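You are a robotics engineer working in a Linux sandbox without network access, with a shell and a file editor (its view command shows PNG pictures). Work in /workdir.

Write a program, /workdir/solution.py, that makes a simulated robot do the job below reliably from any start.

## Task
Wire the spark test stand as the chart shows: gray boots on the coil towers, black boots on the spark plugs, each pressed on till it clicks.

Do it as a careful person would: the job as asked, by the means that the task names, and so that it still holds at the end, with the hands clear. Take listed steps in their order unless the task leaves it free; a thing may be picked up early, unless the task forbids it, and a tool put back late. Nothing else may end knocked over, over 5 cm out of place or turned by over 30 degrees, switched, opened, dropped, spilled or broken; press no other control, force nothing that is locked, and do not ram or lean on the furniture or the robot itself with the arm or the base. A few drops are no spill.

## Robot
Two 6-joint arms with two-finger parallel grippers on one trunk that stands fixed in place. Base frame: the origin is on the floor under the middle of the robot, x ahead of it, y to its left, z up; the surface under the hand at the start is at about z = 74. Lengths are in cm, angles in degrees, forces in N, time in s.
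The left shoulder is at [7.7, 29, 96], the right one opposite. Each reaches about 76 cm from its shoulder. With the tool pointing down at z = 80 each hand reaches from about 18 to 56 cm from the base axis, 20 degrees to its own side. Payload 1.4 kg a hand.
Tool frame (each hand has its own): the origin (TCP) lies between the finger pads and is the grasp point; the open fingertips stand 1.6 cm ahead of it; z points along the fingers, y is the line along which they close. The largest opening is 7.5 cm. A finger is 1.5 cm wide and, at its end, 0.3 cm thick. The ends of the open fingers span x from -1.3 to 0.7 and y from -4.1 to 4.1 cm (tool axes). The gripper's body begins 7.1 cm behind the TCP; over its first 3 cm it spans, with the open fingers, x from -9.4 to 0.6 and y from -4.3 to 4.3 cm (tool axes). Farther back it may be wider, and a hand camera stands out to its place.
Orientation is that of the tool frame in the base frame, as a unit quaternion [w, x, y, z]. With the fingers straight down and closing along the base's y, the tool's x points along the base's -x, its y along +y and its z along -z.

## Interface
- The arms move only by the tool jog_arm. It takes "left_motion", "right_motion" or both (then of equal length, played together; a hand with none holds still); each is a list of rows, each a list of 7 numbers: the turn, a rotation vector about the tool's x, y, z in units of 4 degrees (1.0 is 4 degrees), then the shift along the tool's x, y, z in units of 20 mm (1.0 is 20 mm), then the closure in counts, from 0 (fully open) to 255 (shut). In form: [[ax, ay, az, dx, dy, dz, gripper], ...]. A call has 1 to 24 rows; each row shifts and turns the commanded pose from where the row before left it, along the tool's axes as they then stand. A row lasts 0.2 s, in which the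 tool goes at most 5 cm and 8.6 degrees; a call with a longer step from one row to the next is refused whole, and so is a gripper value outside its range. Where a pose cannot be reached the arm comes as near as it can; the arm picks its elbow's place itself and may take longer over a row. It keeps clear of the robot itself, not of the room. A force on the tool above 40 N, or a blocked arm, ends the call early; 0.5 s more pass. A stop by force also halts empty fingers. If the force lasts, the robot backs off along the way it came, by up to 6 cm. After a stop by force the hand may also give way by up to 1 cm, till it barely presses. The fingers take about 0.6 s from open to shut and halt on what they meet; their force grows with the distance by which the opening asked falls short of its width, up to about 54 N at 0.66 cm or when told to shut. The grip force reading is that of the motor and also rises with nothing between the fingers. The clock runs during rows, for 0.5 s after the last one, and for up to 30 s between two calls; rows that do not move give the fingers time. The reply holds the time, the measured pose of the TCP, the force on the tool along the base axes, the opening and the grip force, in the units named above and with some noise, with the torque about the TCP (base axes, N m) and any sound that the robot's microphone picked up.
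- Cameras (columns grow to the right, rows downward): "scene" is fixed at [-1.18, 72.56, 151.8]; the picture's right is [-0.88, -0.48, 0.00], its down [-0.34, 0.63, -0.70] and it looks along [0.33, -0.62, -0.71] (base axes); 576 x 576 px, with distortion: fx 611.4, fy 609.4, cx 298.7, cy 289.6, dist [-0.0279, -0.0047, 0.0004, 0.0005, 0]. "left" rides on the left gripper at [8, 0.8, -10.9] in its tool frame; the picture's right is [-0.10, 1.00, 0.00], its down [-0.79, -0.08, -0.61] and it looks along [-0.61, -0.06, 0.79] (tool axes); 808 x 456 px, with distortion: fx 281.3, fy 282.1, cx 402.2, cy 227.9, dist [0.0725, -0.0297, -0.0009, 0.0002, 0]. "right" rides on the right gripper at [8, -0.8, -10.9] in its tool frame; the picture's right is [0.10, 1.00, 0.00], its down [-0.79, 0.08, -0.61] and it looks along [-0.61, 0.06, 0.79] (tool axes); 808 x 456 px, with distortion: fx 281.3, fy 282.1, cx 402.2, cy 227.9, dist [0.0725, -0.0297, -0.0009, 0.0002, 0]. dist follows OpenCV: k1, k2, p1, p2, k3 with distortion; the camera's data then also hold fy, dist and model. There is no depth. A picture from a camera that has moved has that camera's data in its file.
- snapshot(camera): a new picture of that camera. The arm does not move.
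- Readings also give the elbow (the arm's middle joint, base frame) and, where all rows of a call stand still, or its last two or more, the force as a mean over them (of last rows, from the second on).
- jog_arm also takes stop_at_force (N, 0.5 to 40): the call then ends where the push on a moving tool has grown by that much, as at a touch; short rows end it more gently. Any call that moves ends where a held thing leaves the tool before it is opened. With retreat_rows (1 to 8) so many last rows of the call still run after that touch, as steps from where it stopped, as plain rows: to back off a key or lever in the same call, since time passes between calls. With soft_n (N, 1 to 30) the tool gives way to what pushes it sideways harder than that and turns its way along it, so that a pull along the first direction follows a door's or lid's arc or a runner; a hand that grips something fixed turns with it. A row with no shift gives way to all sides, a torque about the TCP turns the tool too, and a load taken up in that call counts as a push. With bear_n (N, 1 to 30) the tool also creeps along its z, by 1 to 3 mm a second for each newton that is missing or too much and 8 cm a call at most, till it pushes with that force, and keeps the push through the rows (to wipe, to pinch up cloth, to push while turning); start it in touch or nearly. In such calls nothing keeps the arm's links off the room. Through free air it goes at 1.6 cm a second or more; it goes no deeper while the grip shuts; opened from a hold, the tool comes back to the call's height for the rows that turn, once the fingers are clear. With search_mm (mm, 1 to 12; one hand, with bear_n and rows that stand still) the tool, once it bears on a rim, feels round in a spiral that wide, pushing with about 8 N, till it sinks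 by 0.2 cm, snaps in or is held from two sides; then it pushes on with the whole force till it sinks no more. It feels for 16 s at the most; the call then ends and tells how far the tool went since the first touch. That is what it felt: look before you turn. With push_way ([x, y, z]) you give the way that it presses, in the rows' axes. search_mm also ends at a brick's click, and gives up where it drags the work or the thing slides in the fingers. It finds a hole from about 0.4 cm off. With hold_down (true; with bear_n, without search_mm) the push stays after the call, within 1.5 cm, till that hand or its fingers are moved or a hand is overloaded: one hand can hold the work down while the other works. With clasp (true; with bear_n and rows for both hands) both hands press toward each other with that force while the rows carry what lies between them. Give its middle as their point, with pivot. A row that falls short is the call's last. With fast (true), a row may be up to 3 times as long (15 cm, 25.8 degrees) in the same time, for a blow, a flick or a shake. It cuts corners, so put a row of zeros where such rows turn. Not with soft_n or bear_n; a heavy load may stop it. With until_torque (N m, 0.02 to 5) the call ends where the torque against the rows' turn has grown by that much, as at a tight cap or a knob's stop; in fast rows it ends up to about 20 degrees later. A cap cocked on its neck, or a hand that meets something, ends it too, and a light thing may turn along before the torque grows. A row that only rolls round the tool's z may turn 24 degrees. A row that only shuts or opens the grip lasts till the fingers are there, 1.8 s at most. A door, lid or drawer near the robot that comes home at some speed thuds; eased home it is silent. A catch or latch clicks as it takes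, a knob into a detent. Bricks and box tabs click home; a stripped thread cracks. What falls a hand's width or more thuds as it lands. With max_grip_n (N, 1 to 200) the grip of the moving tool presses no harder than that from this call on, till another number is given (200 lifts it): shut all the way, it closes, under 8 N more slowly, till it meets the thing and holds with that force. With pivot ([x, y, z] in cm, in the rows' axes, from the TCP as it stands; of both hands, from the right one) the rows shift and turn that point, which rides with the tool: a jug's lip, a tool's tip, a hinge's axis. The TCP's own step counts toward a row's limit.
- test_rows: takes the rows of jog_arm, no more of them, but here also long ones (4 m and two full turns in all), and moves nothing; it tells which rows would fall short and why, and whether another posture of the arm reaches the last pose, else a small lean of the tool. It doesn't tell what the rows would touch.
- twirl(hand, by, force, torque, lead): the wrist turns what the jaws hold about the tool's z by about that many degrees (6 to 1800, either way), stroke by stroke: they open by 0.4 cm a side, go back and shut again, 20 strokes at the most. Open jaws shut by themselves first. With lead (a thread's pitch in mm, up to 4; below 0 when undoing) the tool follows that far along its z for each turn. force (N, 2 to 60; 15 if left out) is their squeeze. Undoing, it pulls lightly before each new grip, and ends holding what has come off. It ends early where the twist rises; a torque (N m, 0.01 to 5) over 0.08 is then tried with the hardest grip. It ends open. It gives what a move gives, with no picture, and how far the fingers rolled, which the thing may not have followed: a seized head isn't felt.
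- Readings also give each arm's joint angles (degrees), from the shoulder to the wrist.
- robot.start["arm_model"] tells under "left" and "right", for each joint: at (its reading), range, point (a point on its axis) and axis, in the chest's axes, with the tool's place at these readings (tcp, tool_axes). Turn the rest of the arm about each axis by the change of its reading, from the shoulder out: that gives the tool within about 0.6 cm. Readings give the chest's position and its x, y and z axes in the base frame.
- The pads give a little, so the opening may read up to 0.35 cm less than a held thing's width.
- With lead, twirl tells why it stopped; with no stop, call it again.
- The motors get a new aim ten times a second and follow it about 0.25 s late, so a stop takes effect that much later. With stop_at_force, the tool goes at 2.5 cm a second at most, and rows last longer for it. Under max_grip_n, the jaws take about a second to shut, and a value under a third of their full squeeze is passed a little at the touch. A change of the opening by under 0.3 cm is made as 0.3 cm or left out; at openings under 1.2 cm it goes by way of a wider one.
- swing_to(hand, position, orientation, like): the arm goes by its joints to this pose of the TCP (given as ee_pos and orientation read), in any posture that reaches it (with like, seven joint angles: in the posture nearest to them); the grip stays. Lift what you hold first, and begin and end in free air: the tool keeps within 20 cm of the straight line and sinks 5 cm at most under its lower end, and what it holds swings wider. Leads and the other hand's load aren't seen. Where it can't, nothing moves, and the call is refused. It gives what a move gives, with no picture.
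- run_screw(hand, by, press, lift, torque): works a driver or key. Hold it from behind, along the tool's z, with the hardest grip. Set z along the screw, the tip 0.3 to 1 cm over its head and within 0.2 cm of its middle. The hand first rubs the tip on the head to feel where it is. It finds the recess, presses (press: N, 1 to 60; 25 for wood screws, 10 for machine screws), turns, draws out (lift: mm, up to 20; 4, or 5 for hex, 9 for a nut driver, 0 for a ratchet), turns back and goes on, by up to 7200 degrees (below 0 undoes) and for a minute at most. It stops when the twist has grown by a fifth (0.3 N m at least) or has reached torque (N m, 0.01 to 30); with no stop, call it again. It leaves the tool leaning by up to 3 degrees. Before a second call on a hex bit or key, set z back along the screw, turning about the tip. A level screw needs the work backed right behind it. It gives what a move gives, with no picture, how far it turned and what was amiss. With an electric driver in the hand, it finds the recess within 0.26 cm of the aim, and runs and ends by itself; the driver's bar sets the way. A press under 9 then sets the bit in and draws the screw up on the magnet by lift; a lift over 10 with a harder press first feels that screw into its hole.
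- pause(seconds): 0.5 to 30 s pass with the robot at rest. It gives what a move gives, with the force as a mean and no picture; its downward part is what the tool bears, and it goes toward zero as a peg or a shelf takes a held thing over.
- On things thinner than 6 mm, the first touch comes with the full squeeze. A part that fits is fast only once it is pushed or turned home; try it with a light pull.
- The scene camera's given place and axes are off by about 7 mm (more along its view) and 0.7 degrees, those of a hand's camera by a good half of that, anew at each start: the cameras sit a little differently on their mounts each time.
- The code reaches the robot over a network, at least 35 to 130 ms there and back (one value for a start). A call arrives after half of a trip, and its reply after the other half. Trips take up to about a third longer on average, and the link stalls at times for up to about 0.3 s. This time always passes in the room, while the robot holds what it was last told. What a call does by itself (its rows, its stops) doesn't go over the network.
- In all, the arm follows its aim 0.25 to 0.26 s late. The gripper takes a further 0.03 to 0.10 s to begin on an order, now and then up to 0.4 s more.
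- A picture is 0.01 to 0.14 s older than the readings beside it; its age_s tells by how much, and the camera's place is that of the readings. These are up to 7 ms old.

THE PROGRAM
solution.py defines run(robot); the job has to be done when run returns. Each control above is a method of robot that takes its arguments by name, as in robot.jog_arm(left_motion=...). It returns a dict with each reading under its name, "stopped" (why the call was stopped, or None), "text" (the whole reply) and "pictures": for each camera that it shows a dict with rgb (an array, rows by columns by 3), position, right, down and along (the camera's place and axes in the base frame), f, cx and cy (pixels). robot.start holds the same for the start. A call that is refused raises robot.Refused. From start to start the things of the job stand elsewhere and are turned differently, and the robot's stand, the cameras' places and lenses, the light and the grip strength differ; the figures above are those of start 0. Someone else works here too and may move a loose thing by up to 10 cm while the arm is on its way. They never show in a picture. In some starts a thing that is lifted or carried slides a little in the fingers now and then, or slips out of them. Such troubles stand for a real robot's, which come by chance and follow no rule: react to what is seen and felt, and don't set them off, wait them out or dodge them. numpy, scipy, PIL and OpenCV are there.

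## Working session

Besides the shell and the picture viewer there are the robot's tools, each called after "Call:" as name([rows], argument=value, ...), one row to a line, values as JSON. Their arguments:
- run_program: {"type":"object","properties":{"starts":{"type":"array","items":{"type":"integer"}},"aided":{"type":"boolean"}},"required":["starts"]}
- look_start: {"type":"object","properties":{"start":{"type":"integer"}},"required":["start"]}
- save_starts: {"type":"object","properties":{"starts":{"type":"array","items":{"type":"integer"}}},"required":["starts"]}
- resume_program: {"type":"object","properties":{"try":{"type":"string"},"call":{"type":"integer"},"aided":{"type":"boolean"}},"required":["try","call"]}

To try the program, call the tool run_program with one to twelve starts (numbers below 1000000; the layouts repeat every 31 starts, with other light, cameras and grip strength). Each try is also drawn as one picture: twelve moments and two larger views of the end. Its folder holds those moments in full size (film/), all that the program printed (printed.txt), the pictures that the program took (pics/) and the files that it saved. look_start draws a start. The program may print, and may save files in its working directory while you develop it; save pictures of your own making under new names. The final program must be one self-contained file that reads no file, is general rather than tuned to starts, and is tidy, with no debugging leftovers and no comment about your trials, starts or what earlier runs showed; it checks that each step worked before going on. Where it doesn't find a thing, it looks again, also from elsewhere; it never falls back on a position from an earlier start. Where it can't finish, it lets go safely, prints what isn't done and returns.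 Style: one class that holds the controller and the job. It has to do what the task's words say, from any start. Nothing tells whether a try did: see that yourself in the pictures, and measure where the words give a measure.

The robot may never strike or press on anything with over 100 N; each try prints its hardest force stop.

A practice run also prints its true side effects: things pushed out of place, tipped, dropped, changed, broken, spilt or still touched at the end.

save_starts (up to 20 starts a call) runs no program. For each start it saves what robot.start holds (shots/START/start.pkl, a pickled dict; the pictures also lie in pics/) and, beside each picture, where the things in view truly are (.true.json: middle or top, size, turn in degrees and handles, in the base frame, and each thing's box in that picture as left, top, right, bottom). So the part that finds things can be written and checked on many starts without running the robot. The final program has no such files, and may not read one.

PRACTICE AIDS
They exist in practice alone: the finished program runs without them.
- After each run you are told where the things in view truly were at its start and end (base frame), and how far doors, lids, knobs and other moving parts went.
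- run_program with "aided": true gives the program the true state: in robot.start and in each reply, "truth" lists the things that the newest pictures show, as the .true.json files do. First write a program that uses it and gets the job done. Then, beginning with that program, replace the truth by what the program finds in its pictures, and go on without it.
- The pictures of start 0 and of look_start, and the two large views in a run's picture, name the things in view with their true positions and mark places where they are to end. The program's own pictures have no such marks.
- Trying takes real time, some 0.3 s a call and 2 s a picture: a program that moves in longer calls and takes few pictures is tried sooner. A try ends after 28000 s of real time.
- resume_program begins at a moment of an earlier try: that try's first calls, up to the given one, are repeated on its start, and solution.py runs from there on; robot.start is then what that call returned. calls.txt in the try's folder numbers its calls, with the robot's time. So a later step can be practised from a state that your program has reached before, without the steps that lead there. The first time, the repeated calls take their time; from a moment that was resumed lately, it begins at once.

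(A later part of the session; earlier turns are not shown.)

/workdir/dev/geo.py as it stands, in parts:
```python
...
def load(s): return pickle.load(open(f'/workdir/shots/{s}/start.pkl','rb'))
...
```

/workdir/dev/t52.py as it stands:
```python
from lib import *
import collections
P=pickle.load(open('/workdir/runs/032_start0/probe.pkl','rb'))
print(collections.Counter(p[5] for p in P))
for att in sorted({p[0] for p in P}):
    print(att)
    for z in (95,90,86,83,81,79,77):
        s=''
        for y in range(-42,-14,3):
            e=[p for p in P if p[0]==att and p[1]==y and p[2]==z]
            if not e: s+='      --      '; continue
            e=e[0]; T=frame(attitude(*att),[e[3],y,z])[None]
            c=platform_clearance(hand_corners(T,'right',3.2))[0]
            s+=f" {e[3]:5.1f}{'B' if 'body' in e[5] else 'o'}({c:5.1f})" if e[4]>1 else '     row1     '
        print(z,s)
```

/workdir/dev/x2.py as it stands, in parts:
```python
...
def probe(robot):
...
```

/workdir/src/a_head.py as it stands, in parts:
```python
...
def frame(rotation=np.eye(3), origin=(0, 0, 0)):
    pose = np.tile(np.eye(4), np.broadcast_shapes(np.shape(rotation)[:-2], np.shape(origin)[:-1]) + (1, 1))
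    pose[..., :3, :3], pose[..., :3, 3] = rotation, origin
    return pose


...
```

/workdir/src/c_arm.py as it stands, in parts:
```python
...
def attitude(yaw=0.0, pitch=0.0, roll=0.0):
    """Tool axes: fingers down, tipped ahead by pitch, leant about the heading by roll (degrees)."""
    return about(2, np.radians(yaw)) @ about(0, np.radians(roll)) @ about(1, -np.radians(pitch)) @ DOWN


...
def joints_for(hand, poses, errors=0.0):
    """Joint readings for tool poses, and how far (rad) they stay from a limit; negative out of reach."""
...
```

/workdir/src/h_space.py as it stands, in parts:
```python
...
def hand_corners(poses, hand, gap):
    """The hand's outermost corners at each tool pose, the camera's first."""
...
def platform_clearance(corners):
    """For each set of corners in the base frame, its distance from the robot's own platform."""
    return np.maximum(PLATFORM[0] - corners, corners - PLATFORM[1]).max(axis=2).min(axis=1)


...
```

```bash
cd /workdir && sed -n 262,505p src/j_job.py
```

```text
                    + shortfall(ball_clearance(poses, gap, balls), margin)
                    + shortfall(heights.min(axis=1), margin / 2) + shortfall(heights[:, :8].min(axis=1), 3)).reshape(shape)

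    def post_strain(self, hand, post, grips):
        """For each lean and grip: the strain of putting a boot on a post, or taking it off."""
        kind, balls = kind_of(post), self.obstacles(post)
        width = 2 * PROFILE[kind][-1, 1] - 0.1
        on, off = (boot_on(post, d).pose @ ROLLS[:, None] @ grips for d in (SEATED[kind] + 0.2, -STAND_OFF))
        above = lifted(on, ROLLS[:, None], 5)
        return 0.8 * LEANS[:, None] ** 2 + np.maximum.reduce([
            self.strain(hand, on, OPENING[kind], balls), self.strain(hand, on, width, balls),
            self.strain(hand, off, width, balls), self.strain(hand, above, width, balls[:0]) / 2])

    def finger_room(self, poses, boot):
        """For each sidestep and tool pose: the room that the open fingers have about a loose boot."""
        gap, poses = OPENING[boot.kind], poses.reshape(-1, 4, 4)
        clutter = np.vstack([self.cables] + [boot_balls(other) for other in self.loose
                                             if np.linalg.norm(along(other, 0.5) - along(boot, 0.5)) > 1.1])
        return np.array([np.minimum(ball_clearance(poses @ frame(origin=step * Y), gap, clutter), 0.6 - abs(step))
                         for step in SIDESTEPS])

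    def table_strain(self, hand, boot, grips, lean):
        """For each lean and grip: the strain of taking a loose boot."""
        sunk = max(PROFILE[boot.kind][-1, 1] - along(boot, STATION[boot.kind])[2], 0)
        rolled, gap = frame(origin=sunk * Z) @ levelled(boot) @ ROLLS[:, None], OPENING[boot.kind]
        poses, balls = rolled @ grips, self.obstacles()
        return (self.strain(hand, poses, gap, balls) + self.strain(hand, lifted(poses, rolled, 4.5), gap, balls) / 2
                + np.minimum(0.3 * shortfall(self.finger_room(poses, boot).max(axis=0), 0.4), 1.5).reshape(poses.shape[:2])
                + (1.5 + 10 * abs(lean)) * (LEANS[:, None] - lean) ** 2)

    def plan(self, boot, source, post, lean=0.0, same_hand=False):
        """The hand, lean and grip that suit taking a boot and, if one is given, putting it on a post.

        A gray boot is left to the hand that works on its side. The cost leaves out what the post alone would cost.
        """
        (grips, dislike), plans, least = grip_choices(boot.kind, either_way=not (source or post)), [], np.inf
        for hand in [self.hand] if same_hand or boot.kind == "gray" else HANDS:
            ahead = dislike + (self.post_strain(hand, post, grips).min(axis=0) if post else 0)
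            cost = self.post_strain(hand, source, grips) if source else self.table_strain(hand, boot, grips, lean)
            cost, least = cost + ahead + 0.15 * (hand != self.hand), min(least, ahead.min())
            roll, grip = np.unravel_index(cost.argmin(), cost.shape)
            plans.append(SimpleNamespace(cost=cost.min(), hand=hand, roll=ROLLS[roll], grip=grips[grip]))
        best = min(plans, key=lambda plan: plan.cost)
        best.cost -= least
        return best

    def plan_pinch(self, lead):
        """Where the present hand best takes a lead by its cable."""
        (poses, nodes, dislike), gap, balls = pinch_choices(lead), OPENING["cable"], self.obstacles()
        poses = off_table(poses, gap, 0.3)
        clutter = np.vstack([np.c_[other.points, GIRTH] for other in [lead] + self.lying])
        cost = (dislike + self.strain(self.hand, poses, gap, balls, 1.2) + self.failures_at(lead.points[nodes])
                + self.strain(self.hand, frame(origin=4 * Z) @ poses, gap, balls, 1.2) / 2
                + np.minimum(0.5 * shortfall(ball_clearance(poses, gap, clutter), 0.6), 3))
        best = cost.argmin()
        return SimpleNamespace(cost=cost[best], pose=poses[best], cable=lead.points[nodes[best] - 2:nodes[best] + 3])

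    def plan_draw(self, boot, shift):
        """Where a hand best pinches the cable behind a loose boot, to shift it by so much."""
        cable, gap, balls, plans = along(boot, np.linspace(-1.4, -3.0, 5)), OPENING["cable"], self.obstacles(), []
        swing, pitch, lean = np.array(list(itertools.product((0, 18, -18), range(-16, 21, 3), (0, 8, -8)))).T
        poses = off_table(frame(attitude(np.degrees(heading_of(boot)) + swing, pitch, lean), cable[2]), gap, 0.3)
        moved = frame(origin=shift + 1.5 * Z) @ poses
        for hand in HANDS:
            cost = (self.strain(hand, poses, gap, balls) + self.strain(hand, moved, gap, balls) / 2
                    + (swing / 30) ** 2 + (pitch / 60) ** 2 + (lean / 30) ** 2 + 0.3 * (hand != self.hand))
            plans.append(SimpleNamespace(cost=cost.min(), hand=hand, pose=poses[cost.argmin()], cable=cable, shift=shift))
        return min(plans, key=lambda plan: plan.cost)

    def crowding(self, outlines, leads):
        """For each set of points on the table: how near it comes to these leads, to fixed things or to the table's edge."""
        balls = self.obstacles()
        taken = KDTree(np.vstack([balls[balls[:, 2] < 5, :2]] + [lead.points[:, :2] for lead in leads]))
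        return (6 * shortfall(taken.query(outlines[..., :2])[0], 3).mean(axis=-1)
                + 6 * shortfall(outlines[..., 0].min(axis=-1) + 14, 4))

    def failures_at(self, points):
        return np.sum([np.linalg.norm(points - spot, axis=-1) < 2 for spot in self.spurned], axis=0)

    def bother(self, lead, post):
        """How hard it is to take a lead by its gray boot and, if one is given, put that on a post."""
        gray = lead.boots.get("gray")
        if not gray:
            return BLOCKED
        return self.plan(gray, None, post).cost + 0.7 * self.failures_at(along(gray, 2.0)) + 4 * max(0.8 - gray.merit, 0)

    # ---- finding boots

    def find_lead(self, post):
        """The loose lead that is best taken next to a tower: on top of the others, and most in the way."""
        def dislike(lead):
            return (min(self.bother(lead, post), 2) / 2 + 3 * sum(beneath(lead, other) for other in leads)
                    + 0.06 * apart(lead.points, tip_of(post)[None] - 7 * X).min() + self.failures_at(lead.points).max() / 2
                    + 1.5 * (len(lead.boots) < 2) + 3 * ("gray" not in lead.boots))

        near = side_of(post)
        fixed_ends = np.array([along(boot, -1.0) for boot in self.mounted()] + [99 * X])
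        for side, spots in ((near, SIDE_VIEWS), (near, WIDER_VIEWS), (-near, SIDE_VIEWS)):
            self.use(hand_at(side))
            views = self.survey([([x, y * side, 0], heading * side, 28) for x, y, heading in spots])
            chart, match = find_chart(views)
            if match > 0.75:
                self.chart = chart_balls(chart)
            leads = traced_leads(views, [boot for boot in self.loose if boot.merit > 0.55])
            choices = [lead for lead in leads if np.linalg.norm(lead.points[:, None] - fixed_ends, axis=2).min() > 1.5]
            if choices:
                best = min(choices, key=dislike)
                self.lying = [lead for lead in leads if lead is not best]
                return best
        raise RuntimeError("no loose lead was found")

    def find_black(self, lead):
        """The loose black boot whose cable runs toward that of a lead's gray boot."""
        tower = self.places[lead, "gray"]
        tip, side = tip_of(tower), side_of(tower)
        self.use(hand_at(side))
        junction, bend = np.array([-5.5, tip[1] + 7 * side, 1]), np.array([-15, tip[1] + 2.5 * side, 1])
        foreign = [other.boots["black"] for other in self.lying if "black" in other.boots]

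        def misfit(boot):
            known = any(np.linalg.norm(along(boot, 0.0) - along(other, 0.0)) < 1.5 for other in foreign)
            return (np.linalg.norm(along(boot, -10.0) - bend) + 0.5 * np.linalg.norm(along(boot, 0.0) - junction)
                    + 9 * known + 10 * max(0.8 - boot.merit, 0))

        for looks, heights, least in BLACK_VIEWS:
            self.survey([(junction + [1.5, shift * side, 0], heading * side, 23) for shift, heading in looks], heights)
            boots = [boot for boot in self.loose if boot.kind == "black" and boot.merit > least and misfit(boot) < 14]
            if boots:
                return min(boots, key=misfit)
        raise RuntimeError("the black boot wasn't found")

    def see_on(self, post):
        """The boot that hangs or sits on a post, as it shows from here."""
        view, expected = self.look(), boot_on(post, self.depths[post], (4, 5, 0.35, 0.3, 0.2))
        boot = fit_boot(view, expected)
        if boot.merit < 0.4 and not view.share:
            raise RuntimeError("the stand can't be made out")
        if boot.merit < 0.4 and not post_is_bare(view, expected):
            return expected
        mouth = along(boot, length_of(boot.kind)) - tip_of(post)
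        if boot.merit < 0.4 or np.hypot(mouth[1], mouth[2] / 2) > 0.7:
            self.forget(post)
            raise RuntimeError(f"the boot has come off {post}")
        self.depths[post] = mouth[0]
        return boot

    def forget(self, post):
        self.places = {boot: place for boot, place in self.places.items() if place != post}
        del self.depths[post]

    # ---- handling boots

    def approach(self, boot, source, post, lean=0.0):
        """Open the hand above a boot, on the table or on a source post, so that it can go on to another post."""
        plan = self.plan(boot, source, post, lean)
        if plan.cost > BLOCKED:
            raise RuntimeError("the hand can't get at the boot")
        self.use(plan.hand)
        self.open_to(OPENING[boot.kind])
        rolled = levelled(boot) @ plan.roll
        self.travel(lifted(rolled @ plan.grip, rolled, 5))
        return plan

    def squeeze(self, least, most):
        """Shut the fingers; returns whether they press on something of such a width."""
        self.open_to(0)
        return least < self.gap() < most and self.reply[self.hand + "_gripper_force"] > 15

    def grip(self, boot):
        before = carried(inverse(self.tool()), boot)
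        if along(before, STATION[boot.kind])[2] > 1.6:
            raise RuntimeError("the fingers didn't get down beside the boot")
        if not self.squeeze(0.8, 2.3):
            raise RuntimeError("the fingers missed the boot")
        self.held, self.trail = gripped(before), [self.joints()]

    def pick_up(self, boot, post, lean=0.0):
        """Take a boot from the table, finding it anew on the way down."""
        self.spurned.append(along(boot, 2.0))
        plan = self.approach(boot, None, post, lean)
        propped = is_propped(boot)
        for height in (2.2, 0, None):
            view = self.look()
            seen = fit_boot(view, loosened(boot, 3, 0.2) if propped else on_table(view, boot, 0.3))
            if height and not (seen.merit > 0.5 and shade_fits(view, seen, 0.1)):
                seen = look_alike(view, boot)
            if seen and seen.merit > 0.5:
                self.loose = [carried(frame(origin=along(seen, 1.5) - along(boot, 1.5)), other) for other in self.loose]
                boot = seen
            elif not behind_cable(view, boot):
                raise RuntimeError("the boot isn't where it was seen")
            if height:
                self.cables = cable_balls(view, boot)
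                plan = self.plan(boot, None, post, lean, same_hand=True)
                if plan.cost > BLOCKED:
                    raise RuntimeError("the hand can't get at the boot")
            if height is not None:
                rolled = levelled(boot) @ plan.roll
                room = self.finger_room(rolled @ plan.grip, boot)[:, 0]
                goal = rolled @ plan.grip @ frame(origin=SIDESTEPS[(room - 0.3 * abs(SIDESTEPS)).argmax()] * Y)
                self.reach(off_table(lifted(goal, rolled, height), self.gap(), 0.15), stop_at_force=TOUCH)
        self.grip(boot)
        self.follow([self.joints_at(lifted(self.tool(), rolled, 4))])
        if self.gap() < 0.8:
            raise RuntimeError("the boot has slipped")
        self.spurned.pop()

    def pinch(self, boot, plan):
        """Take a boot's lead by its cable and lift that a little."""
        if plan.cost > BLOCKED:
            raise RuntimeError("the hand can't get at the lead")
        self.spurned.append(plan.cable[2])
        self.open_to(OPENING["cable"])
        self.travel(frame(origin=4 * Z) @ plan.pose)
        view, shifts = self.look(), np.outer(np.arange(-1.5, 1.51, 0.1), unit(plan.pose[:3, 1] * [1, 1, 0]))
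        misfit = np.nan_to_num(off_cable(view, plan.cable + shifts[:, None]), nan=0.5) @ [0.1, 0.25, 0.3, 0.25, 0.1]
        best = (misfit + 0.1 * (shifts ** 2).sum(axis=1)).argmin()
        if misfit[best] > 0.4:
            raise RuntimeError("the cable isn't where it was seen")
        goal = frame(origin=shifts[best]) @ plan.pose
        self.reach(frame(origin=0.8 * Z) @ goal, 0.2)
        sunk = frame(origin=(-1.2 if plan.cable[2, 2] < 0.5 else -0.5) * Z) @ goal
        self.drive([self.joints_at(sunk) + self.trim[self.hand]], stop_at_force=TOUCH)
        self.drive([self.joints()])
        if not self.squeeze(0.12, 1.3):
            raise RuntimeError("the fingers missed the cable")
        self.held, self.trail = carried(inverse(self.tool()), boot), [self.joints()]
        self.follow([self.joints_at(frame(origin=2.5 * Z) @ self.tool())])
        self.spurned.pop()

    def tow(self, lead, plan, lift):
        """Take a lead by its bend to where its gray boot is easier to take: along the table, or lifted clear of all."""
        self.pinch(next(iter(lead.boots.values())), plan)
        tool, lie = self.tool(), levelled(lead.boots["gray"]) if "gray" in lead.boots else lie_of(lead)
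        options = np.array(list(itertools.product(range(-22, 15, 2), range(-20, 21, 2), np.radians([0, 15, -15, 30, -30]))))
        options = options[np.hypot(options[:, 0], options[:, 1]) > 5]
        shifts = options * [1, 1, 0]
        moves = np.array([frame(about(2, part * options[:, 2]), tool[:3, 3] + part * shifts) @ frame(origin=-tool[:3, 3])
                          for part in ([1] if lift else [0.3, 0.65, 1])])
        outlines = lead.points[::4] @ np.swapaxes(moves[..., :3, :3], -1, -2) + moves[..., None, :3, 3]
        balls, retaken = self.obstacles(), moves[-1] @ lie @ frame(attitude(0, 15), [2.3, 0, 1])
        cost = (self.strain(self.hand, moves[-2:] @ tool, 0.6, balls, 1.5).sum(axis=0)
                + np.minimum(self.strain(self.hand, retaken, 3.2, balls, 2.5), 4)
                + self.crowding(outlines, []).mean(axis=0) + (1 + 2 * lift) * self.crowding(outlines[-1], self.lying)
```

```bash
cd /workdir && python dev/t52.py 2>&1 | head -150; cat dev/x2.py; cat dev/wrap.py; cat mk.sh
```

```text
Counter({"the arm would meet the robot's body": 235})
(-35, 5, 0)
95       --            --        15.0B(  7.6)  15.3B(  7.6)  14.7B(  7.6)  14.8B(  7.6)      --            --            --            --      
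90       --        19.7B(  2.6)  20.9B(  3.4)  20.3B(  2.8)  16.6B(  2.6)  16.1B(  2.6)  15.2B(  2.6)      --            --            --      
86   18.0B(  1.0)  21.1B(  3.1)  22.3B(  4.3)  22.0B(  4.0)  19.9B(  1.9)  18.1B(  0.6)  18.1B(  0.6)  18.1B(  0.6)  18.1B(  0.6)  18.1B(  0.6)
83   18.3B(  0.9)  21.3B(  2.2)  22.5B(  3.2)  22.4B(  3.1)  20.0B(  2.0)  18.8B(  0.8)  18.8B(  0.8)  18.8B(  0.8)  18.8B(  0.8)  18.8B(  0.8)
81   18.5B(  0.7)  20.3B(  1.0)  21.6B(  2.1)  21.4B(  2.0)  19.4B(  0.2)  19.4B(  0.2)  19.4B(  0.2)  19.4B(  0.2)  19.4B(  0.2)  19.4B(  0.2)
79   18.6B(  0.6)  19.6B(  0.1)  19.9B(  0.4)  19.7B(  0.2)  19.6B(  0.1)  19.6B(  0.1)  19.6B(  0.1)  19.6B(  0.1)  19.6B(  0.1)  19.6B(  0.1)
77   19.0B(  0.4)  20.1B(  0.4)  20.5B(  0.4)  20.3B(  0.4)  20.3B(  0.4)  19.7B(  0.2)  19.7B(  0.2)  19.7B(  0.2)  19.7B(  0.2)  19.7B(  0.2)
(0, -4, 0)
95       --            --            --            --        15.7B(  7.6)  14.2B(  7.6)      --            --            --            --      
90       --            --            --        19.2B(  2.7)  20.0B(  3.2)  19.6B(  2.8)  15.7B(  2.6)      --            --            --      
86   17.2B(  0.4)  17.3B(  0.5)  17.3B(  0.5)  20.9B(  4.1)  21.7B(  4.9)  21.3B(  4.5)  19.6B(  2.8)  17.3B(  0.5)  17.3B(  0.5)  17.3B(  0.5)
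83   17.2B(  0.4)  17.3B(  0.5)  17.3B(  0.5)  20.9B(  4.1)  22.1B(  5.3)  21.6B(  4.8)  20.3B(  3.5)  17.3B(  0.5)  17.3B(  0.5)  17.2B(  0.4)
81   17.2B(  0.6)  17.2B(  0.6)  17.3B(  0.7)  20.6B(  3.8)  21.8B(  5.0)  21.4B(  4.6)  20.0B(  3.2)  17.3B(  0.7)  17.3B(  0.7)  17.2B(  0.6)
79   17.1B(  0.6)  17.1B(  0.6)  17.1B(  0.6)  18.9B(  2.3)  20.4B(  3.3)  20.1B(  3.3)  17.9B(  1.3)  17.0B(  0.6)  17.1B(  0.6)  17.1B(  0.6)
77   16.9B(  0.6)  16.9B(  0.6)  18.0B(  1.3)  19.1B(  1.3)  19.5B(  1.3)  19.0B(  1.3)  18.4B(  1.3)  17.6B(  1.3)  16.9B(  0.6)  16.9B(  0.6)
(0, 15, 0)
95       --            --            --        17.6B(  7.5)  19.8B(  7.5)  18.7B(  7.5)      --            --            --            --      
90       --            --        14.9B(  2.5)  23.7B(  6.7)  24.8B(  7.8)  24.3B(  7.3)  22.3B(  5.3)      --            --            --      
86   16.9B(  0.6)  16.9B(  0.6)  20.0B(  3.0)  24.9B(  6.7)  25.9B(  7.4)  25.5B(  7.0)  24.3B(  6.3)  17.0B(  0.7)  16.9B(  0.6)  16.9B(  0.6)
83   17.7B(  0.7)  17.8B(  0.8)  18.4B(  1.4)  23.7B(  4.5)  24.6B(  4.5)  24.4B(  4.5)  22.9B(  4.4)  17.8B(  0.8)  17.8B(  0.8)  17.7B(  0.7)
81   18.3B(  0.3)  18.3B(  0.3)  20.6B(  2.1)  22.4B(  2.5)  23.1B(  2.5)  22.9B(  2.5)  21.6B(  2.5)  19.9B(  1.7)  18.3B(  0.3)  18.4B(  0.4)
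79   18.8B(  0.3)  21.0B(  0.5)  22.6B(  0.5)  23.4B(  0.5)  23.5B(  0.5)  23.3B(  0.5)  23.0B(  0.5)  22.3B(  0.5)  20.3B(  0.5)  18.9B(  0.4)
77   29.0B(  0.0)  29.0B(  0.0)  29.0B(  0.0)  29.0B(  0.0)  29.0B(  0.0)  29.0B(  0.0)  29.0B(  0.0)  29.0B(  0.0)  29.0B(  0.0)  29.0B(  0.0)
(60, 10, 0)
95       --            --            --        15.1B(  7.5)  15.6B(  7.5)  14.6B(  7.5)      --            --            --            --      
90       --            --        15.4B(  2.5)  16.8B(  2.5)  17.3B(  2.5)  16.3B(  2.5)  15.3B(  2.5)  16.7B(  2.5)  17.0B(  2.5)  14.9B(  2.5)
86   18.4B(  0.6)  18.4B(  0.6)  18.4B(  0.6)  18.4B(  0.6)  18.4B(  0.6)  18.4B(  0.6)  18.4B(  0.6)  18.4B(  0.6)  18.4B(  0.6)  18.4B(  0.6)
83   19.5B(  1.0)  19.5B(  1.0)  19.5B(  1.0)  19.5B(  1.0)  19.5B(  1.0)  19.5B(  1.0)  19.5B(  1.0)  19.5B(  1.0)  19.5B(  1.0)  19.5B(  1.0)
81   20.4B(  0.1)  20.4B(  0.1)  20.4B(  0.1)  20.4B(  0.1)  20.4B(  0.1)  20.4B(  0.1)  20.4B(  0.1)  20.4B(  0.1)  20.4B(  0.1)  20.4B(  0.1)
79   20.8B(  0.1)  20.8B(  0.1)  20.8B(  0.1)  20.8B(  0.1)  20.8B(  0.1)  20.8B(  0.1)  20.8B(  0.1)  20.8B(  0.1)  20.8B(  0.1)  20.8B(  0.1)
77   20.8B(  0.1)  20.8B(  0.1)  20.8B(  0.1)  21.5B(  0.2)  21.5B( -0.3)  21.5B( -0.3)  21.5B( -0.3)  21.6B( -0.2)  21.6B( -0.2)  21.6B( -0.2)

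import re
def probe(robot):
    d = Dev(Counting(robot)); h = d.hand = 'right'; out = []
    d.open_to(3.2); d.drive([joints_for(h, frame(attitude(0, 0), [32, -28, 92]))[0]], 4.5)
    def row(a, b): return [*map(float, step_of(inverse(a) @ b) / np.repeat([np.radians(4), 2], 3)), d.counts[h]]
    for att in ((0, -4, 0), (0, 15, 0), (-35, 5, 0), (60, 10, 0)):
        for y in range(-42, -14, 3):
            for z in (77, 79, 81, 83, 86, 90, 95):
                R = attitude(*att); xs = 32 - 0.8 * np.arange(24)
                P = [d.aim[h]] + [frame(R, [x, y, z]) for x in xs]
                t = robot.test_rows(right_motion=[row(a, b) for a, b in zip(P, P[1:])])['text']
                m = re.search(r'\(row (\d+): (.*?); short by ([\d.]+) cm and ([\d.]+)', t)
                if m: out.append((att, y, z, xs[int(m[1]) - 1] + float(m[3]), int(m[1]), m[2]))
    pickle.dump(out, open('probe.pkl', 'wb'))
class X2(Dev):
    def scene(s, tag):
        s.k = getattr(s, 'k', 0) + 1
        cv2.imwrite(f'sc{s.k:02d}{tag}.png', s.robot.r.snapshot(camera='scene')['pictures']['scene']['rgb'][..., ::-1])
        cv2.imwrite(f'ha{s.k:02d}{tag}.png', s.robot.r.snapshot(camera=s.hand)['pictures'][s.hand]['rgb'][..., ::-1])
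    def follow(s, stops):
        if getattr(s, 'watch', 0) and s.held and len(stops) > 1:
            for q in stops: super().follow([q]); s.scene('f')
        else: super().follow(stops)
    def run(s):
        s.calibrate_hands()
        for post in 'AH':
            for k in range(3):
                best = s.find_lead(post); leads = [best] + s.lying
                B = [max(beneath(l, o) for o in leads) for l in leads]; W('    # BENEATH', np.round(B, 2))
                woven = [l for l in leads if any(min(beneath(l, o), beneath(o, l)) > 0.4 for o in leads)]
                if not woven: break
                plans = []
                for l in woven:
                    s.lying = [o for o in leads if o is not l]; plans.append((s.plan_pinch(l), l))
                p, l = min(plans, key=lambda e: e[0].cost); s.lying = [o for o in leads if o is not l]
                s.watch = 1; s.attempt(1, lambda: s.tow(l, p, True)); s.watch = 0; s.scene('e')
def run(robot):
    p = robot.start['left_ee_pos']
    W(p)
    if PROBE(robot): return probe(robot)
    d = X2(Counting(robot)); d.t0 = time.time()
    try: d.run()
    except Exception: W(traceback.format_exc())
    d.flush()
PROBE = lambda robot: os.getcwd().endswith('start0')


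# ================= development wrapper
import pickle, time, os, traceback
np.set_printoptions(precision=2, suppress=True, linewidth=220, legacy='1.25')
DEG = np.repeat([57.3, 1], 3)
def W(*a):
    with open('log.txt', 'a') as f: print(*a, file=f)
class Counting:
    def __init__(s, r): s.r = r; s.n = 0; s.start = r.start; s.Refused = r.Refused; s.pic = None
    def jog_arm(s, **k):
        s.n += 1; r = s.r.jog_arm(**k)
        x = [l for l in r['text'].split('\n') if not l.startswith(('t:', 'left_', 'right_', 'chest')) and 'joints allow' not in l and not l.startswith('stops so far')]
        if x or r['stopped']: W('      !! call', s.n, r['stopped'], x)
        return r
    def swing_to(s, **k):
        s.n += 1; W('      !! swing', s.n); return s.r.swing_to(**k)
    def snapshot(s, **k):
        s.n += 1; r = s.r.snapshot(**k); s.pic = r['pictures'][k['camera']]; s.truth = r.get('truth'); return r
def bdesc(b):
    a = b.pose[:3, 0]
    return f"{b.kind[0]}{along(b, length_of(b.kind) / 2)} yaw{np.degrees(np.arctan2(a[1], a[0])):.0f} up{np.degrees(np.arcsin(a[2])):.0f} m{getattr(b, 'merit', 0):.2f}"
def pdesc(T):
    R = T[:3, :3] @ DOWN; e = Rotation.from_matrix(R).as_euler('ZXY', degrees=True)
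    return f"{T[:3, 3]} y{e[0]:.0f} l{e[1]:.0f} p{-e[2]:.0f}"
FITS = []
_fit = fit_boot
def fit_boot(view, boot):
    f = _fit(view, boot); FITS.append((view.pose, boot, f)); return f
class Dev(SparkStandWirer):
    shot = 0; pending = None; quiet = False; op = -1
    def flush(s):
        if s.pending:
            d = s.pending; d['fits'] = FITS[-3:] if len(FITS) <= 3 else []; d['loose'] = s.loose if len(FITS) > 3 else []
            pickle.dump(d, open(f"v{d['n']:03d}.pkl", 'wb'))
        FITS.clear(); s.pending = None
    def look(s, view=None, gap=None, place=True):
        s.flush(); before = s.tool(); t = time.time()
        v = super().look(view, gap, place); s.shot += 1; v.share = getattr(v, 'share', -1)
        p = dict(s.robot.pic); p['rgb'] = cv2.imencode('.jpg', p['rgb'], [1, 97])[1]
        s.pending = dict(n=s.shot, pic=p, pose=v.pose.copy(), hand=s.hand, mount=s.mount[s.hand], gap=s.gap(), depths=dict(s.depths), held=s.held, expected=before @ s.mount[s.hand], truth=getattr(s.robot, "truth", None), errors=s.errors.copy(), share=v.share)
        W(f"    look {s.shot} c{s.robot.n} {s.hand[0]} share {v.share:.2f} at {pdesc(s.tool())} corr {(s.tool() - before)[:3, 3]} {np.degrees(turn_of(s.tool()[:3, :3] @ before[:3, :3].T))} gap {s.gap()} cpu {time.time() - t:.1f}")
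        return v
    def drive(s, stops, *a, **k):
        ok = super().drive(stops, *a, **k); s.drives = getattr(s, 'drives', 0) + 1
        if s.quiet is not False:
            h = s.hand; R = s.tool()[:3, :3] @ s.held.pose[:3, 0]
            W(f"      c{s.robot.n} mouth {s.mouth(s.quiet)} ax {np.degrees(R[1:])} F {s.reply[h + '_force']} lag {(s.aim[h] - s.reading(h))[:3, 3]} gap {s.gap()}")
        elif getattr(s, 'goal', None) is not None: s.tr.append(str((s.tool() - s.goal)[:3, 3]))
        return ok
    def reach(s, goal, *a, **k):
        s.goal, s.tr = goal, []; r = super().reach(goal, *a, **k); s.goal = None
        W(f"    reach c{s.robot.n} {pdesc(goal)} {' '.join(s.tr)} F {s.reply[s.hand + '_force']}"); return r
    def travel(s, goal, *a, **k):
        super().travel(goal, *a, **k); W(f"    travel c{s.robot.n} t{s.reply['t']:.0f} {s.hand[0]} {pdesc(goal)} err {(s.tool() - goal)[:3, 3]} q {np.degrees(s.joints()).round()}")
    def slide(s, post, rolled, depth, most):
        W('    slide', post, round(depth, 2)); s.quiet = post
        try: return super().slide(post, rolled, depth, most)
        finally: s.quiet = False
    def plan(s, boot, *a, **k):
        t = time.time(); p = super().plan(boot, *a, **k)
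        W(f"    plan {bdesc(boot)} -> {p.hand} cost {p.cost:.2f} grip {pdesc(p.roll @ p.grip)} cpu {time.time() - t:.1f}"); return p
    def survey(s, *a):
        t = time.time(); v = super().survey(*a); W('    loose', '; '.join(map(bdesc, s.loose))); s.views = v; return v
    def find_lead(s, post):
        l = super().find_lead(post); s.flush()
        pickle.dump(dict(best=l, lying=s.lying, loose=s.loose, shots=list(range(s.shot - len(s.views) + 1, s.shot + 1))), open(f'leads{s.shot:03d}.pkl', 'wb')); s.views = None
        W(f"    # LEAD look {s.shot} {bdesc(l.boots.get('gray') or l.boots['black'])} wing {'gray' in l.boots and wing_of(l)} ends {len(l.boots)} others {len(s.lying)}"); return l
    def find_black(s, lead):
        b = super().find_black(lead); s.views = None; W(f"    # BLACK look {s.shot} {bdesc(b)}"); return b
    def lay_down(s, *a):
        W('    # LAY', a); super().lay_down(*a)
    def plan_pinch(s, lead):
        p = super().plan_pinch(lead); W(f"    # PINCHPLAN cost {p.cost:.2f} {pdesc(p.pose)}"); return p
    def pinch(s, lead, plan):
        W(f"    # PINCH look {s.shot + 1}"); return super().pinch(lead, plan)
    def draw(s, boot, plan):
        W('    # DRAW', bdesc(boot), plan.shift, plan.hand, round(plan.cost, 2), pdesc(plan.pose)); super().draw(boot, plan)
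    def inspect(s):
        s.flush(); s.op += 1; W(f'== op {s.op} inspect look {s.shot + 1}')
        super().inspect(); W('    # INSPECT', ' '.join(f"{k}:{v:.2f}" for k, v in sorted(s.depths.items())))
    def follow(s, stops):
        try: super().follow(stops)
        finally:
            if s.held: W(f"    follow c{s.robot.n} {pdesc(s.tool())} F {s.reply[s.hand + '_force']} gap {s.gap()}")
    def open_to(s, gap):
        if gap == 0 and FITS: W('    boot', bdesc(FITS[-1][2]), s.versus(FITS[-1][2]))
        super().open_to(gap)
        if gap == 0: W('    squeeze gap', s.gap(), s.reply[s.hand + '_gripper_force'])
    def see_on(s, post):
        try: return super().see_on(post)
        finally: W('    seen', post, bdesc(FITS[-1][2]), 'mouth', along(FITS[-1][2], length_of(kind_of(post))) - tip_of(post))
    def let_go(s):
        import sys
        W('    # NOTE', f'c{s.robot.n} look {s.shot}', sys.exc_info()[1]); s.notes = getattr(s, 'notes', 0) + 1
        if s.notes >= 7: raise KeyboardInterrupt
        super().let_go()
    def calibrate_hands(s):
        if not RESUME: super().calibrate_hands()
    def versus(s, b):
        T = s.robot.truth
        if not T: return ''
        T = [t for t in (T['things'] if isinstance(T, dict) else T) if t['name'] == b.kind + ' boot']
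        if not T: return ''
        b = carried(stand_pose(s.errors), b); c = along(b, length_of(b.kind) / 2); t = min(T, key=lambda t: np.linalg.norm(c - t['centre']))
        return f"| est-true {c - t['centre']} up {np.degrees(np.arcsin(b.pose[2, 0])):.1f} tilt {t.get('tilt')}"
    def check_held(s, post):
        old = s.held; super().check_held(post); g = s.grip_now(); s.pending['held'] = s.held; s.pending['held0'] = old
        W(f"    held {'COVERED' if old is s.held else 'moved'} {np.linalg.norm(along(old, 4.5) - along(s.held, 4.5)):.2f} grip {pdesc(g)} mouth {apply(s.tool(), along(s.held, length_of(s.held.kind)))} {s.versus(carried(s.tool(), s.held))}")
    def wire(s, lead, posts):
        s.turn = getattr(s, 'turn', 0) + 1
        if s.turn <= getattr(s, 'skip', 0): return
        s.flush(); s.views = None
        pickle.dump({k: v for k, v in s.__dict__.items() if k not in ('robot', 'reply')} | dict(calls=s.robot.n), open(f'ck{s.op + 1:02d}.pkl', 'wb'))
        super().wire(lead, posts)
    def move(s, lead, post):
        s.flush(); s.op += 1
        W(f"== op {s.op} {lead}->{post} c{s.robot.n} t{s.reply['t']:.0f} real {time.time() - s.t0:.0f}")
        if s.op >= STOP: raise KeyboardInterrupt
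        super().move(lead, post)
def run(robot):
    r = Counting(robot)
    try:
        if RESUME:
            d = Dev.__new__(Dev); d.__dict__.update(pickle.load(open(RESUME, 'rb'))); d.robot, d.reply, r.n = r, robot.start, d.calls
            if 'left_ee_pos' not in d.reply: d.reply = robot.pause(seconds=0.5); r.n += 1
            d.t0 = time.time(); d.skip, d.turn = d.turn - 1, 0; d.run()
        else:
            d = Dev(r); d.t0 = time.time(); d.run()
    except KeyboardInterrupt: pass
    except Exception:
        W(traceback.format_exc()); print(traceback.format_exc().split('\n')[-2])
    d.flush(); W('== end', d.reply['t'], time.time() - d.t0); print('op', getattr(d, 'op', None), 't', d.reply['t'], 'real', round(time.time() - d.t0), len(d.depths), 'on')
#!/bin/bash
# [EXP=file] mk.sh STOP [RESUME]
cd /workdir; cat src/*.py dev/wrap.py $EXP > solution.py; echo "STOP = ${1:-99}; RESUME = '${2}'" >> solution.py; python -c "import ast;ast.parse(open('solution.py').read())"
```

```bash
cd /workdir && cat dev/off.py | head -40; cat > dev/t53.py <<'E'
exec(open('/workdir/dev/off.py').read())
import pickle
from scipy.optimize import least_squares
D=pickle.load(open('/workdir/runs/032_start0/probe.pkl','rb'))
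rows=[]
for att,y,z,x,row,why in D:
    if row<=1 or x>28: continue
    P=frame(attitude(*att),[x,y,z])[None]
    c=hand_corners(P,'right',3.2)
    pc=platform_clearance(c)[0]
    q=joints_for('right',P[0])[0]
    rows.append((att,y,z,x,pc,c[0,:8].mean(0),q,c[0]))
sel=[r for r in rows if r[4]>1.45]
print(len(sel))
for r in sel: print(r[0],r[1],r[2],round(r[3],1),'cam',r[5],'q',np.degrees(r[6][:3]).round())
E
python dev/t53.py
```

```text
# offline harness: ideal arm
import pickle,sys,os,time
os.makedirs('/tmp/mock',exist_ok=True); os.chdir('/tmp/mock'); open('log.txt','w')
exec(open('/workdir/solution.py').read())
def W(*a): print(*a)
class R:
    class Refused(Exception): pass
    def __init__(s):
        s.start=pickle.load(open('/workdir/shots/0/start.pkl','rb')); s.r=dict(s.start); s.n=0; s.truth=None
    def jog_arm(s,**k):
        for h in HANDS:
            if h+'_motion' in k:
                T=frame(Rotation.from_quat(np.roll(s.r[h+'_orientation'],-1)).as_matrix(),s.r[h+'_ee_pos'])
                for row in k[h+'_motion']:
                    assert np.linalg.norm(row[:3])*4<8.6 and np.linalg.norm(row[3:6])*2<5,row
                    T=T@nudge(np.array(row[:6])*np.repeat([np.radians(4),2],3))
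                s.r=dict(s.r); s.r[h+'_orientation']=np.roll(Rotation.from_matrix(T[:3,:3]).as_quat(),1); s.r[h+'_ee_pos']=T[:3,3]; s.r[h+'_finger_gap']=max(7.5*(1-row[6]/255),1.8); s.r['stopped']=None; s.r['text']='t:'
        return s.r
def loadv(run,s,n):
    d=pickle.load(open(f'/workdir/runs/{int(run):03d}_start{s}/v{n:03d}.pkl','rb')); p=dict(d['pic']); p['rgb']=cv2.imdecode(p['rgb'],1)
    v=view_of(p); v.rgb=p['rgb']; v.pose=d['mount']; v.hidden=grown(hand_mask(v,d['gap']),1); v.pose=d['pose']; return v,d
def state(run,s,n):
    "state at the leads file of look n"
    L=pickle.load(open(f'/workdir/runs/{run:03d}_start{s}/leads{n:03d}.pkl','rb')); V=[loadv(run,s,k) for k in L['shots']]; e=V[-1][1]
    d=Dev(R()); d.errors=e['errors']; d.hand=e['hand']; d.depths=e['depths']; d.loose=L['loose']; d.offset={h:joint_errors(d.errors,h).copy() for h in HANDS}
    d.chart=chart_balls(find_chart([v for v,_ in V])[0]); return d,[l for l in [L['best']]+L['lying'] if l]
75
(0, -4, 0) -33 79 18.9 cam [ 10.91 -33.8   91.59] q [ -9.   3. 152.]
(0, -4, 0) -33 81 20.6 cam [ 12.61 -33.8   93.59] q [ -8.   2. 146.]
(0, -4, 0) -33 83 20.9 cam [ 12.91 -33.8   95.59] q [ -8.  -1. 143.]
(0, -4, 0) -33 86 20.9 cam [ 12.91 -33.8   98.59] q [ -8.  -6. 140.]
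(0, -4, 0) -33 90 19.2 cam [ 11.21 -33.8  102.59] q [ -9. -14. 136.]
(0, -4, 0) -30 79 20.4 cam [ 12.41 -30.8   91.59] q [ -0.   6. 149.]
(0, -4, 0) -30 81 21.8 cam [ 13.81 -30.8   93.59] q [ -0.   4. 144.]
(0, -4, 0) -30 83 22.1 cam [ 14.11 -30.8   95.59] q [ -0.   1. 141.]
(0, -4, 0) -30 86 21.7 cam [ 13.71 -30.8   98.59] q [ -0.  -4. 138.]
(0, -4, 0) -30 90 20.0 cam [ 12.01 -30.8  102.59] q [ -0. -13. 135.]
(0, -4, 0) -30 95 15.7 cam [  7.71 -30.8  107.59] q [ -0. -26. 132.]
(0, -4, 0) -27 79 20.1 cam [ 12.11 -27.8   91.59] q [  9.   6. 149.]
(0, -4, 0) -27 81 21.4 cam [ 13.41 -27.8   93.59] q [  8.   4. 145.]
(0, -4, 0) -27 83 21.6 cam [ 13.61 -27.8   95.59] q [  8.   0. 142.]
(0, -4, 0) -27 86 21.3 cam [ 13.31 -27.8   98.59] q [  8.  -5. 139.]
(0, -4, 0) -27 90 19.6 cam [ 11.61 -27.8  102.59] q [  9. -13. 136.]
(0, -4, 0) -27 95 14.2 cam [  6.21 -27.8  107.59] q [ 12. -29. 134.]
(0, -4, 0) -24 81 20.0 cam [ 12.01 -24.8   93.59] q [ 17.   2. 146.]
(0, -4, 0) -24 83 20.3 cam [ 12.31 -24.8   95.59] q [ 17.  -1. 143.]
(0, -4, 0) -24 86 19.6 cam [ 11.61 -24.8   98.59] q [ 17.  -7. 141.]
(0, -4, 0) -24 90 15.7 cam [  7.71 -24.8  102.59] q [ 21. -21. 141.]
(0, 15, 0) -36 81 20.6 cam [  8.95 -36.8   90.3 ] q [-22. -17. 160.]
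(0, 15, 0) -36 86 20.0 cam [  8.35 -36.8   95.3 ] q [-23. -27. 152.]
(0, 15, 0) -36 90 14.9 cam [  3.25 -36.8   99.3 ] q [-34. -43. 149.]
(0, 15, 0) -33 81 22.4 cam [ 10.75 -33.8   90.3 ] q [-10. -14. 158.]
(0, 15, 0) -33 83 23.7 cam [ 12.05 -33.8   92.3 ] q [-10. -15. 153.]
(0, 15, 0) -33 86 24.9 cam [ 13.25 -33.8   95.3 ] q [ -9. -17. 146.]
(0, 15, 0) -33 90 23.7 cam [ 12.05 -33.8   99.3 ] q [-10. -23. 141.]
(0, 15, 0) -33 95 17.6 cam [  5.95 -33.8  104.3 ] q [-15. -40. 137.]
(0, 15, 0) -30 81 23.1 cam [ 11.45 -30.8   90.3 ] q [ -0. -13. 157.]
(0, 15, 0) -30 83 24.6 cam [ 12.95 -30.8   92.3 ] q [ -0. -13. 152.]
(0, 15, 0) -30 86 25.9 cam [ 14.25 -30.8   95.3 ] q [ -0. -15. 145.]
(0, 15, 0) -30 90 24.8 cam [ 13.15 -30.8   99.3 ] q [ -0. -21. 139.]
(0, 15, 0) -30 95 19.8 cam [  8.15 -30.8  104.3 ] q [ -0. -35. 135.]
(0, 15, 0) -27 81 22.9 cam [ 11.25 -27.8   90.3 ] q [ 10. -13. 157.]
(0, 15, 0) -27 83 24.4 cam [ 12.75 -27.8   92.3 ] q [  9. -13. 152.]
(0, 15, 0) -27 86 25.5 cam [ 13.85 -27.8   95.3 ] q [  9. -15. 145.]
(0, 15, 0) -27 90 24.3 cam [ 12.65 -27.8   99.3 ] q [  9. -22. 140.]
(0, 15, 0) -27 95 18.7 cam [  7.05 -27.8  104.3 ] q [ 13. -37. 136.]
(0, 15, 0) -24 81 21.6 cam [  9.95 -24.8   90.3 ] q [ 21. -14. 158.]
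(0, 15, 0) -24 83 22.9 cam [ 11.25 -24.8   92.3 ] q [ 20. -15. 153.]
(0, 15, 0) -24 86 24.3 cam [ 12.65 -24.8   95.3 ] q [ 18. -16. 146.]
(0, 15, 0) -24 90 22.3 cam [ 10.65 -24.8   99.3 ] q [ 20. -25. 141.]
(0, 15, 0) -21 81 19.9 cam [  8.25 -21.8   90.3 ] q [ 33. -14. 158.]
(-35, 5, 0) -39 83 21.3 cam [ 12.76 -34.    94.18] q [-31.  -5. 145.]
(-35, 5, 0) -39 86 21.1 cam [ 12.56 -34.    97.18] q [-31. -10. 141.]
(-35, 5, 0) -39 90 19.7 cam [ 11.16 -34.   101.18] q [-34. -17. 136.]
(-35, 5, 0) -36 81 21.6 cam [ 13.06 -31.    92.18] q [-23.  -4. 150.]
(-35, 5, 0) -36 83 22.5 cam [ 13.96 -31.    94.18] q [-22.  -5. 146.]
(-35, 5, 0) -36 86 22.3 cam [ 13.76 -31.    97.18] q [-22. -10. 142.]
(-35, 5, 0) -36 90 20.9 cam [ 12.36 -31.   101.18] q [-24. -18. 137.]
(-35, 5, 0) -36 95 15.0 cam [  6.46 -31.   106.18] q [-34. -32. 134.]
(-35, 5, 0) -33 81 21.4 cam [ 12.86 -28.    92.18] q [-15.  -6. 152.]
(-35, 5, 0) -33 83 22.4 cam [ 13.86 -28.    94.18] q [-14.  -8. 148.]
(-35, 5, 0) -33 86 22.0 cam [ 13.46 -28.    97.18] q [-14. -13. 144.]
(-35, 5, 0) -33 90 20.3 cam [ 11.76 -28.   101.18] q [-16. -22. 140.]
(-35, 5, 0) -33 95 15.3 cam [  6.76 -28.   106.18] q [-22. -35. 135.]
(-35, 5, 0) -30 83 20.0 cam [ 11.46 -25.    94.18] q [ -6. -15. 153.]
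(-35, 5, 0) -30 86 19.9 cam [ 11.36 -25.    97.18] q [ -6. -20. 148.]
(-35, 5, 0) -30 90 16.6 cam [  8.06 -25.   101.18] q [ -7. -33. 145.]
(-35, 5, 0) -30 95 14.7 cam [  6.16 -25.   106.18] q [ -9. -38. 136.]
(-35, 5, 0) -27 90 16.1 cam [  7.56 -22.   101.18] q [  6. -34. 146.]
(-35, 5, 0) -27 95 14.8 cam [  6.26 -22.   106.18] q [  7. -38. 136.]
(-35, 5, 0) -24 90 15.2 cam [  6.66 -19.   101.18] q [ 20. -35. 146.]
(60, 10, 0) -36 90 15.4 cam [ 10.69 -45.75 100.28] q [-25. -37. 147.]
(60, 10, 0) -33 90 16.8 cam [ 12.09 -42.75 100.28] q [ -9. -37. 147.]
(60, 10, 0) -33 95 15.1 cam [ 10.39 -42.75 105.28] q [-10. -41. 137.]
(60, 10, 0) -30 90 17.3 cam [ 12.59 -39.75 100.28] q [  6. -37. 147.]
(60, 10, 0) -30 95 15.6 cam [ 10.89 -39.75 105.28] q [  7. -41. 137.]
(60, 10, 0) -27 90 16.3 cam [ 11.59 -36.75 100.28] q [ 21. -38. 147.]
(60, 10, 0) -27 95 14.6 cam [  9.89 -36.75 105.28] q [ 25. -42. 137.]
(60, 10, 0) -24 90 15.3 cam [ 10.59 -33.75 100.28] q [ 36. -37. 147.]
(60, 10, 0) -21 90 16.7 cam [ 11.99 -30.75 100.28] q [ 42. -29. 143.]
(60, 10, 0) -18 90 17.0 cam [ 12.29 -27.75 100.28] q [ 49. -22. 140.]
(60, 10, 0) -15 90 14.9 cam [ 10.19 -24.75 100.28] q [ 59. -19. 138.]
```

```bash
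cd /workdir && grep -n "body" runs/031_start313/log.txt | head; n=$(grep -n "body" runs/031_start313/log.txt | head -1 | cut -d: -f1); sed -n "$((n-22)),$((n+24))p" runs/031_start313/log.txt | cut -c1-330
```

```text
91:      !! call 70 None ["left hand out of reach, approached as far as the arm can: row 5 (row 5: the arm would meet the robot's body; short by 0.8 cm and 0.0 degrees)"]
486:      !! call 366 None ["right hand out of reach, approached as far as the arm can: row 2 (row 2: the arm would meet the robot's body; short by 0.7 cm and 0.0 degrees)"]
488:      !! call 367 None ["right hand out of reach, approached as far as the arm can: row 1 (row 1: the arm would meet the robot's body; short by 1.8 cm and 0.0 degrees)"]
490:      !! call 368 None ["right hand out of reach, approached as far as the arm can: row 1 (row 1: the arm would meet the robot's body; short by 1.3 cm and 0.0 degrees)"]
492:      !! call 369 None ["right hand out of reach, approached as far as the arm can: row 1 (row 1: the arm would meet the robot's body; short by 0.9 cm and 0.0 degrees)"]
495:      !! call 370 None ["right hand out of reach, approached as far as the arm can: row 1 (row 1: the arm would meet the robot's body; short by 1.8 cm and 0.0 degrees)"]
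497:      !! call 371 None ["right hand out of reach, approached as far as the arm can: row 1 (row 1: the arm would meet the robot's body; short by 1.4 cm and 0.0 degrees)"]
499:      !! call 372 None ["right hand out of reach, approached as far as the arm can: row 1 (row 1: the arm would meet the robot's body; short by 1.0 cm and 0.0 degrees)"]
502:      !! call 373 None ["right hand out of reach, approached as far as the arm can: row 1 (row 1: the arm would meet the robot's body; short by 1.8 cm and 0.0 degrees)"]
504:      !! call 374 None ["right hand out of reach, approached as far as the arm can: row 1 (row 1: the arm would meet the robot's body; short by 1.2 cm and 0.0 degrees)"]
    travel c58 t96 l [-3.65  8.25 11.9 ] y-0 l0 p-0 err [-0.02 -0.12  0.21] q [54. 34. 86. 56. 91. 51.]
    look 15 c59 l share 0.92 at [-3.63  8.12 12.15] y0 l-0 p0 corr [ 0.05 -0.01  0.03] [ 0.15 -0.17  0.02] gap 3.19 cpu 1.6
    travel c60 t100 l [-4.48 11.32 11.9 ] y-60 l0 p-0 err [0.02 0.01 0.19] q [58. 31. 90. 54. 92. -5.]
    look 16 c61 l share 0.84 at [-4.44 11.4  12.14] y-59 l0 p0 corr [0.02 0.07 0.05] [0.05 0.18 0.37] gap 3.19 cpu 2.3
    loose b[-3.05  8.22  0.98] yaw14 up-0 m1.04; g[18.26 19.51  1.02] yaw-107 up1 m1.03; b[-19.1    4.02   0.63] yaw-166 up-5 m0.71; b[-19.03  -1.29   0.75] yaw-162 up-2 m0.63
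    # BLACK look 16 b[-3.05  8.22  0.98] yaw14 up-0 m1.04
    plan b[-3.05  8.22  0.98] yaw14 up-0 m1.04 -> left cost 1.63 grip [2.11 0.12 0.97] y-0 l-7 p5 cpu 0.3
    plan b[-5.55  8.22  0.88] yaw14 up0 m0.00 -> left cost 0.75 grip [3.17 0.   1.01] y-0 l0 p-4 cpu 0.3
    plan b[-7.05  8.22  0.88] yaw14 up0 m0.00 -> left cost 0.62 grip [2.68 0.   1.02] y-0 l0 p-10 cpu 0.4
    plan b[-7.05 11.22  0.88] yaw14 up0 m0.00 -> left cost 0.70 grip [2.68 0.12 1.01] y0 l-7 p-10 cpu 0.3
    plan b[-7.05  5.22  0.88] yaw14 up0 m0.00 -> left cost 0.64 grip [2.68 0.   1.02] y-0 l0 p-10 cpu 0.3
    plan b[-4.05 12.22  0.88] yaw14 up0 m0.00 -> left cost 1.02 grip [2.48 0.12 0.99] y-0 l-7 p1 cpu 0.3
    plan b[-4.05  4.22  0.88] yaw14 up0 m0.00 -> right cost 2.66 grip [2.78 0.24 0.97] y0 l-14 p1 cpu 0.3
    plan b[-9.05  8.22  0.88] yaw14 up0 m0.00 -> right cost 0.45 grip [3.28 0.   1.02] y-0 l0 p-10 cpu 0.3
    plan b[-9.05  8.22  0.88] yaw14 up0 m0.00 -> right cost 0.45 grip [3.28 0.   1.02] y-0 l0 p-10 cpu 0.3
    # DRAW b[-3.05  8.22  0.98] yaw14 up-0 m1.04 (-6, 0, 0) left 0.1 [-7.7   7.1   1.79] y14 l0 p-10
    # PINCH look 17
    travel c63 t108 l [-7.7   7.1   5.79] y14 l0 p-10 err [-0.05 -0.13  0.24] q [55. 39. 95. 45. 82. 65.]
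    look 17 c64 l share 0.86 at [-7.66  6.95  6.01] y14 l-0 p-9 corr [ 0.09 -0.02 -0.03] [ 0.28 -0.4   0.03] gap 2.13 cpu 2.5
    reach c65 [-7.68  7.    2.59] y14 l0 p-10 [-0.07 -0.04  0.11] F [-0.3, 1.0, 0.5]
    squeeze gap 0.61 57.3
    follow c69 [-7.88  6.75  4.31] y13 l-0 p-10 F [0.9, -1.2, -1.4] gap 0.61
      !! call 70 None ["left hand out of reach, approached as far as the arm can: row 5 (row 5: the arm would meet the robot's body; short by 0.8 cm and 0.0 degrees)"]
    reach c72 [-12.68   6.77   5.89] y14 l-0 p-9 [ 0.16 -0.03 -0.11] F [-0.3, 0.3, -1.9]
    reach c73 [-12.52   6.74   8.79] y14 l-0 p-9 [ 0.24 -0.08 -0.25] F [-0.8, -0.3, -1.3]
      !! swing 75
    travel c75 t123 l [-3.65  8.25 11.9 ] y-0 l0 p-0 err [-0.03  0.    0.02] q [54. 34. 86. 55. 91. 50.]
    look 18 c76 l share 0.92 at [-3.56  8.31 11.9 ] y0 l-0 p-0 corr [ 0.13  0.06 -0.01] [ 0.05 -0.12  0.19] gap 3.19 cpu 1.8
    travel c77 t127 l [-4.48 11.32 11.9 ] y-60 l0 p-0 err [-0.05  0.03  0.06] q [58. 31. 90. 54. 91. -6.]
    look 19 c78 l share 0.86 at [-4.5  11.47 12.02] y-60 l-0 p0 corr [0.03 0.11 0.06] [0.01 0.18 0.24] gap 3.19 cpu 1.7
    loose b[-2.97 13.06  0.82] yaw34 up-1 m1.04; g[17.87 19.6   1.15] yaw-119 up4 m0.78; b[-19.25   2.66   0.59] yaw174 up-5 m0.64
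    # BLACK look 19 b[-2.97 13.06  0.82] yaw34 up-1 m1.04
    plan b[-2.97 13.06  0.82] yaw34 up-1 m1.04 -> right cost 2.49 grip [ 1.98 -0.11  0.92] y-0 l7 p13 cpu 1.0
    plan b[-5.47 13.06  0.88] yaw34 up0 m0.00 -> right cost 0.36 grip [2.78 0.   1.  ] y-0 l0 p1 cpu 1.0
    plan b[-6.97 13.06  0.88] yaw34 up0 m0.00 -> left cost 0.28 grip [ 3.17 -0.12  1.  ] y-0 l7 p-4 cpu 1.1
    plan b[-6.97 16.06  0.88] yaw34 up0 m0.00 -> left cost 0.29 grip [ 3.17 -0.12  1.  ] y-0 l7 p-4 cpu 0.9
    plan b[-6.97 10.06  0.88] yaw34 up0 m0.00 -> left cost 0.33 grip [ 3.17 -0.12  1.  ] y-0 l7 p-4 cpu 0.8
    plan b[-3.97 17.06  0.88] yaw34 up0 m0.00 -> left cost 0.14 grip [3.01 0.   0.98] y-0 l0 p5 cpu 0.8
    plan b[-3.97  9.06  0.88] yaw34 up0 m0.00 -> left cost 0.67 grip [2.41 0.   0.98] y-0 l0 p5 cpu 0.9
    plan b[-8.97 13.06  0.88] yaw34 up0 m0.00 -> left cost 0.36 grip [ 3.17 -0.12  1.  ] y-0 l7 p-4 cpu 0.8
    plan b[-3.97 17.06  0.88] yaw34 up0 m0.00 -> left cost 0.14 grip [3.01 0.   0.98] y-0 l0 p5 cpu 0.7
    # DRAW b[-2.97 13.06  0.82] yaw34 up-1 m1.04 (-1, 4, 0) left 0.1 [-6.92 10.36  1.96] y34 l-8 p-10
    # PINCH look 20
    travel c80 t137 l [-6.92 10.36  5.96] y34 l-8 p-10 err [-0.18 -0.07  0.21] q [ 50.  25. 120.  24.  81.  81.]
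    look 20 c81 l share 0.85 at [-6.88 10.33  6.13] y34 l-8 p-9 corr [ 0.21  0.04 -0.04] [-0.01 -0.4  -0.01] gap 2.13 cpu 1.7
    reach c82 [-6.98 10.44  2.76] y34 l-8 p-10 [-0.16 -0.09  0.07] F [0.3, -0.1, 1.6]
    squeeze gap 0.57 57.1
```

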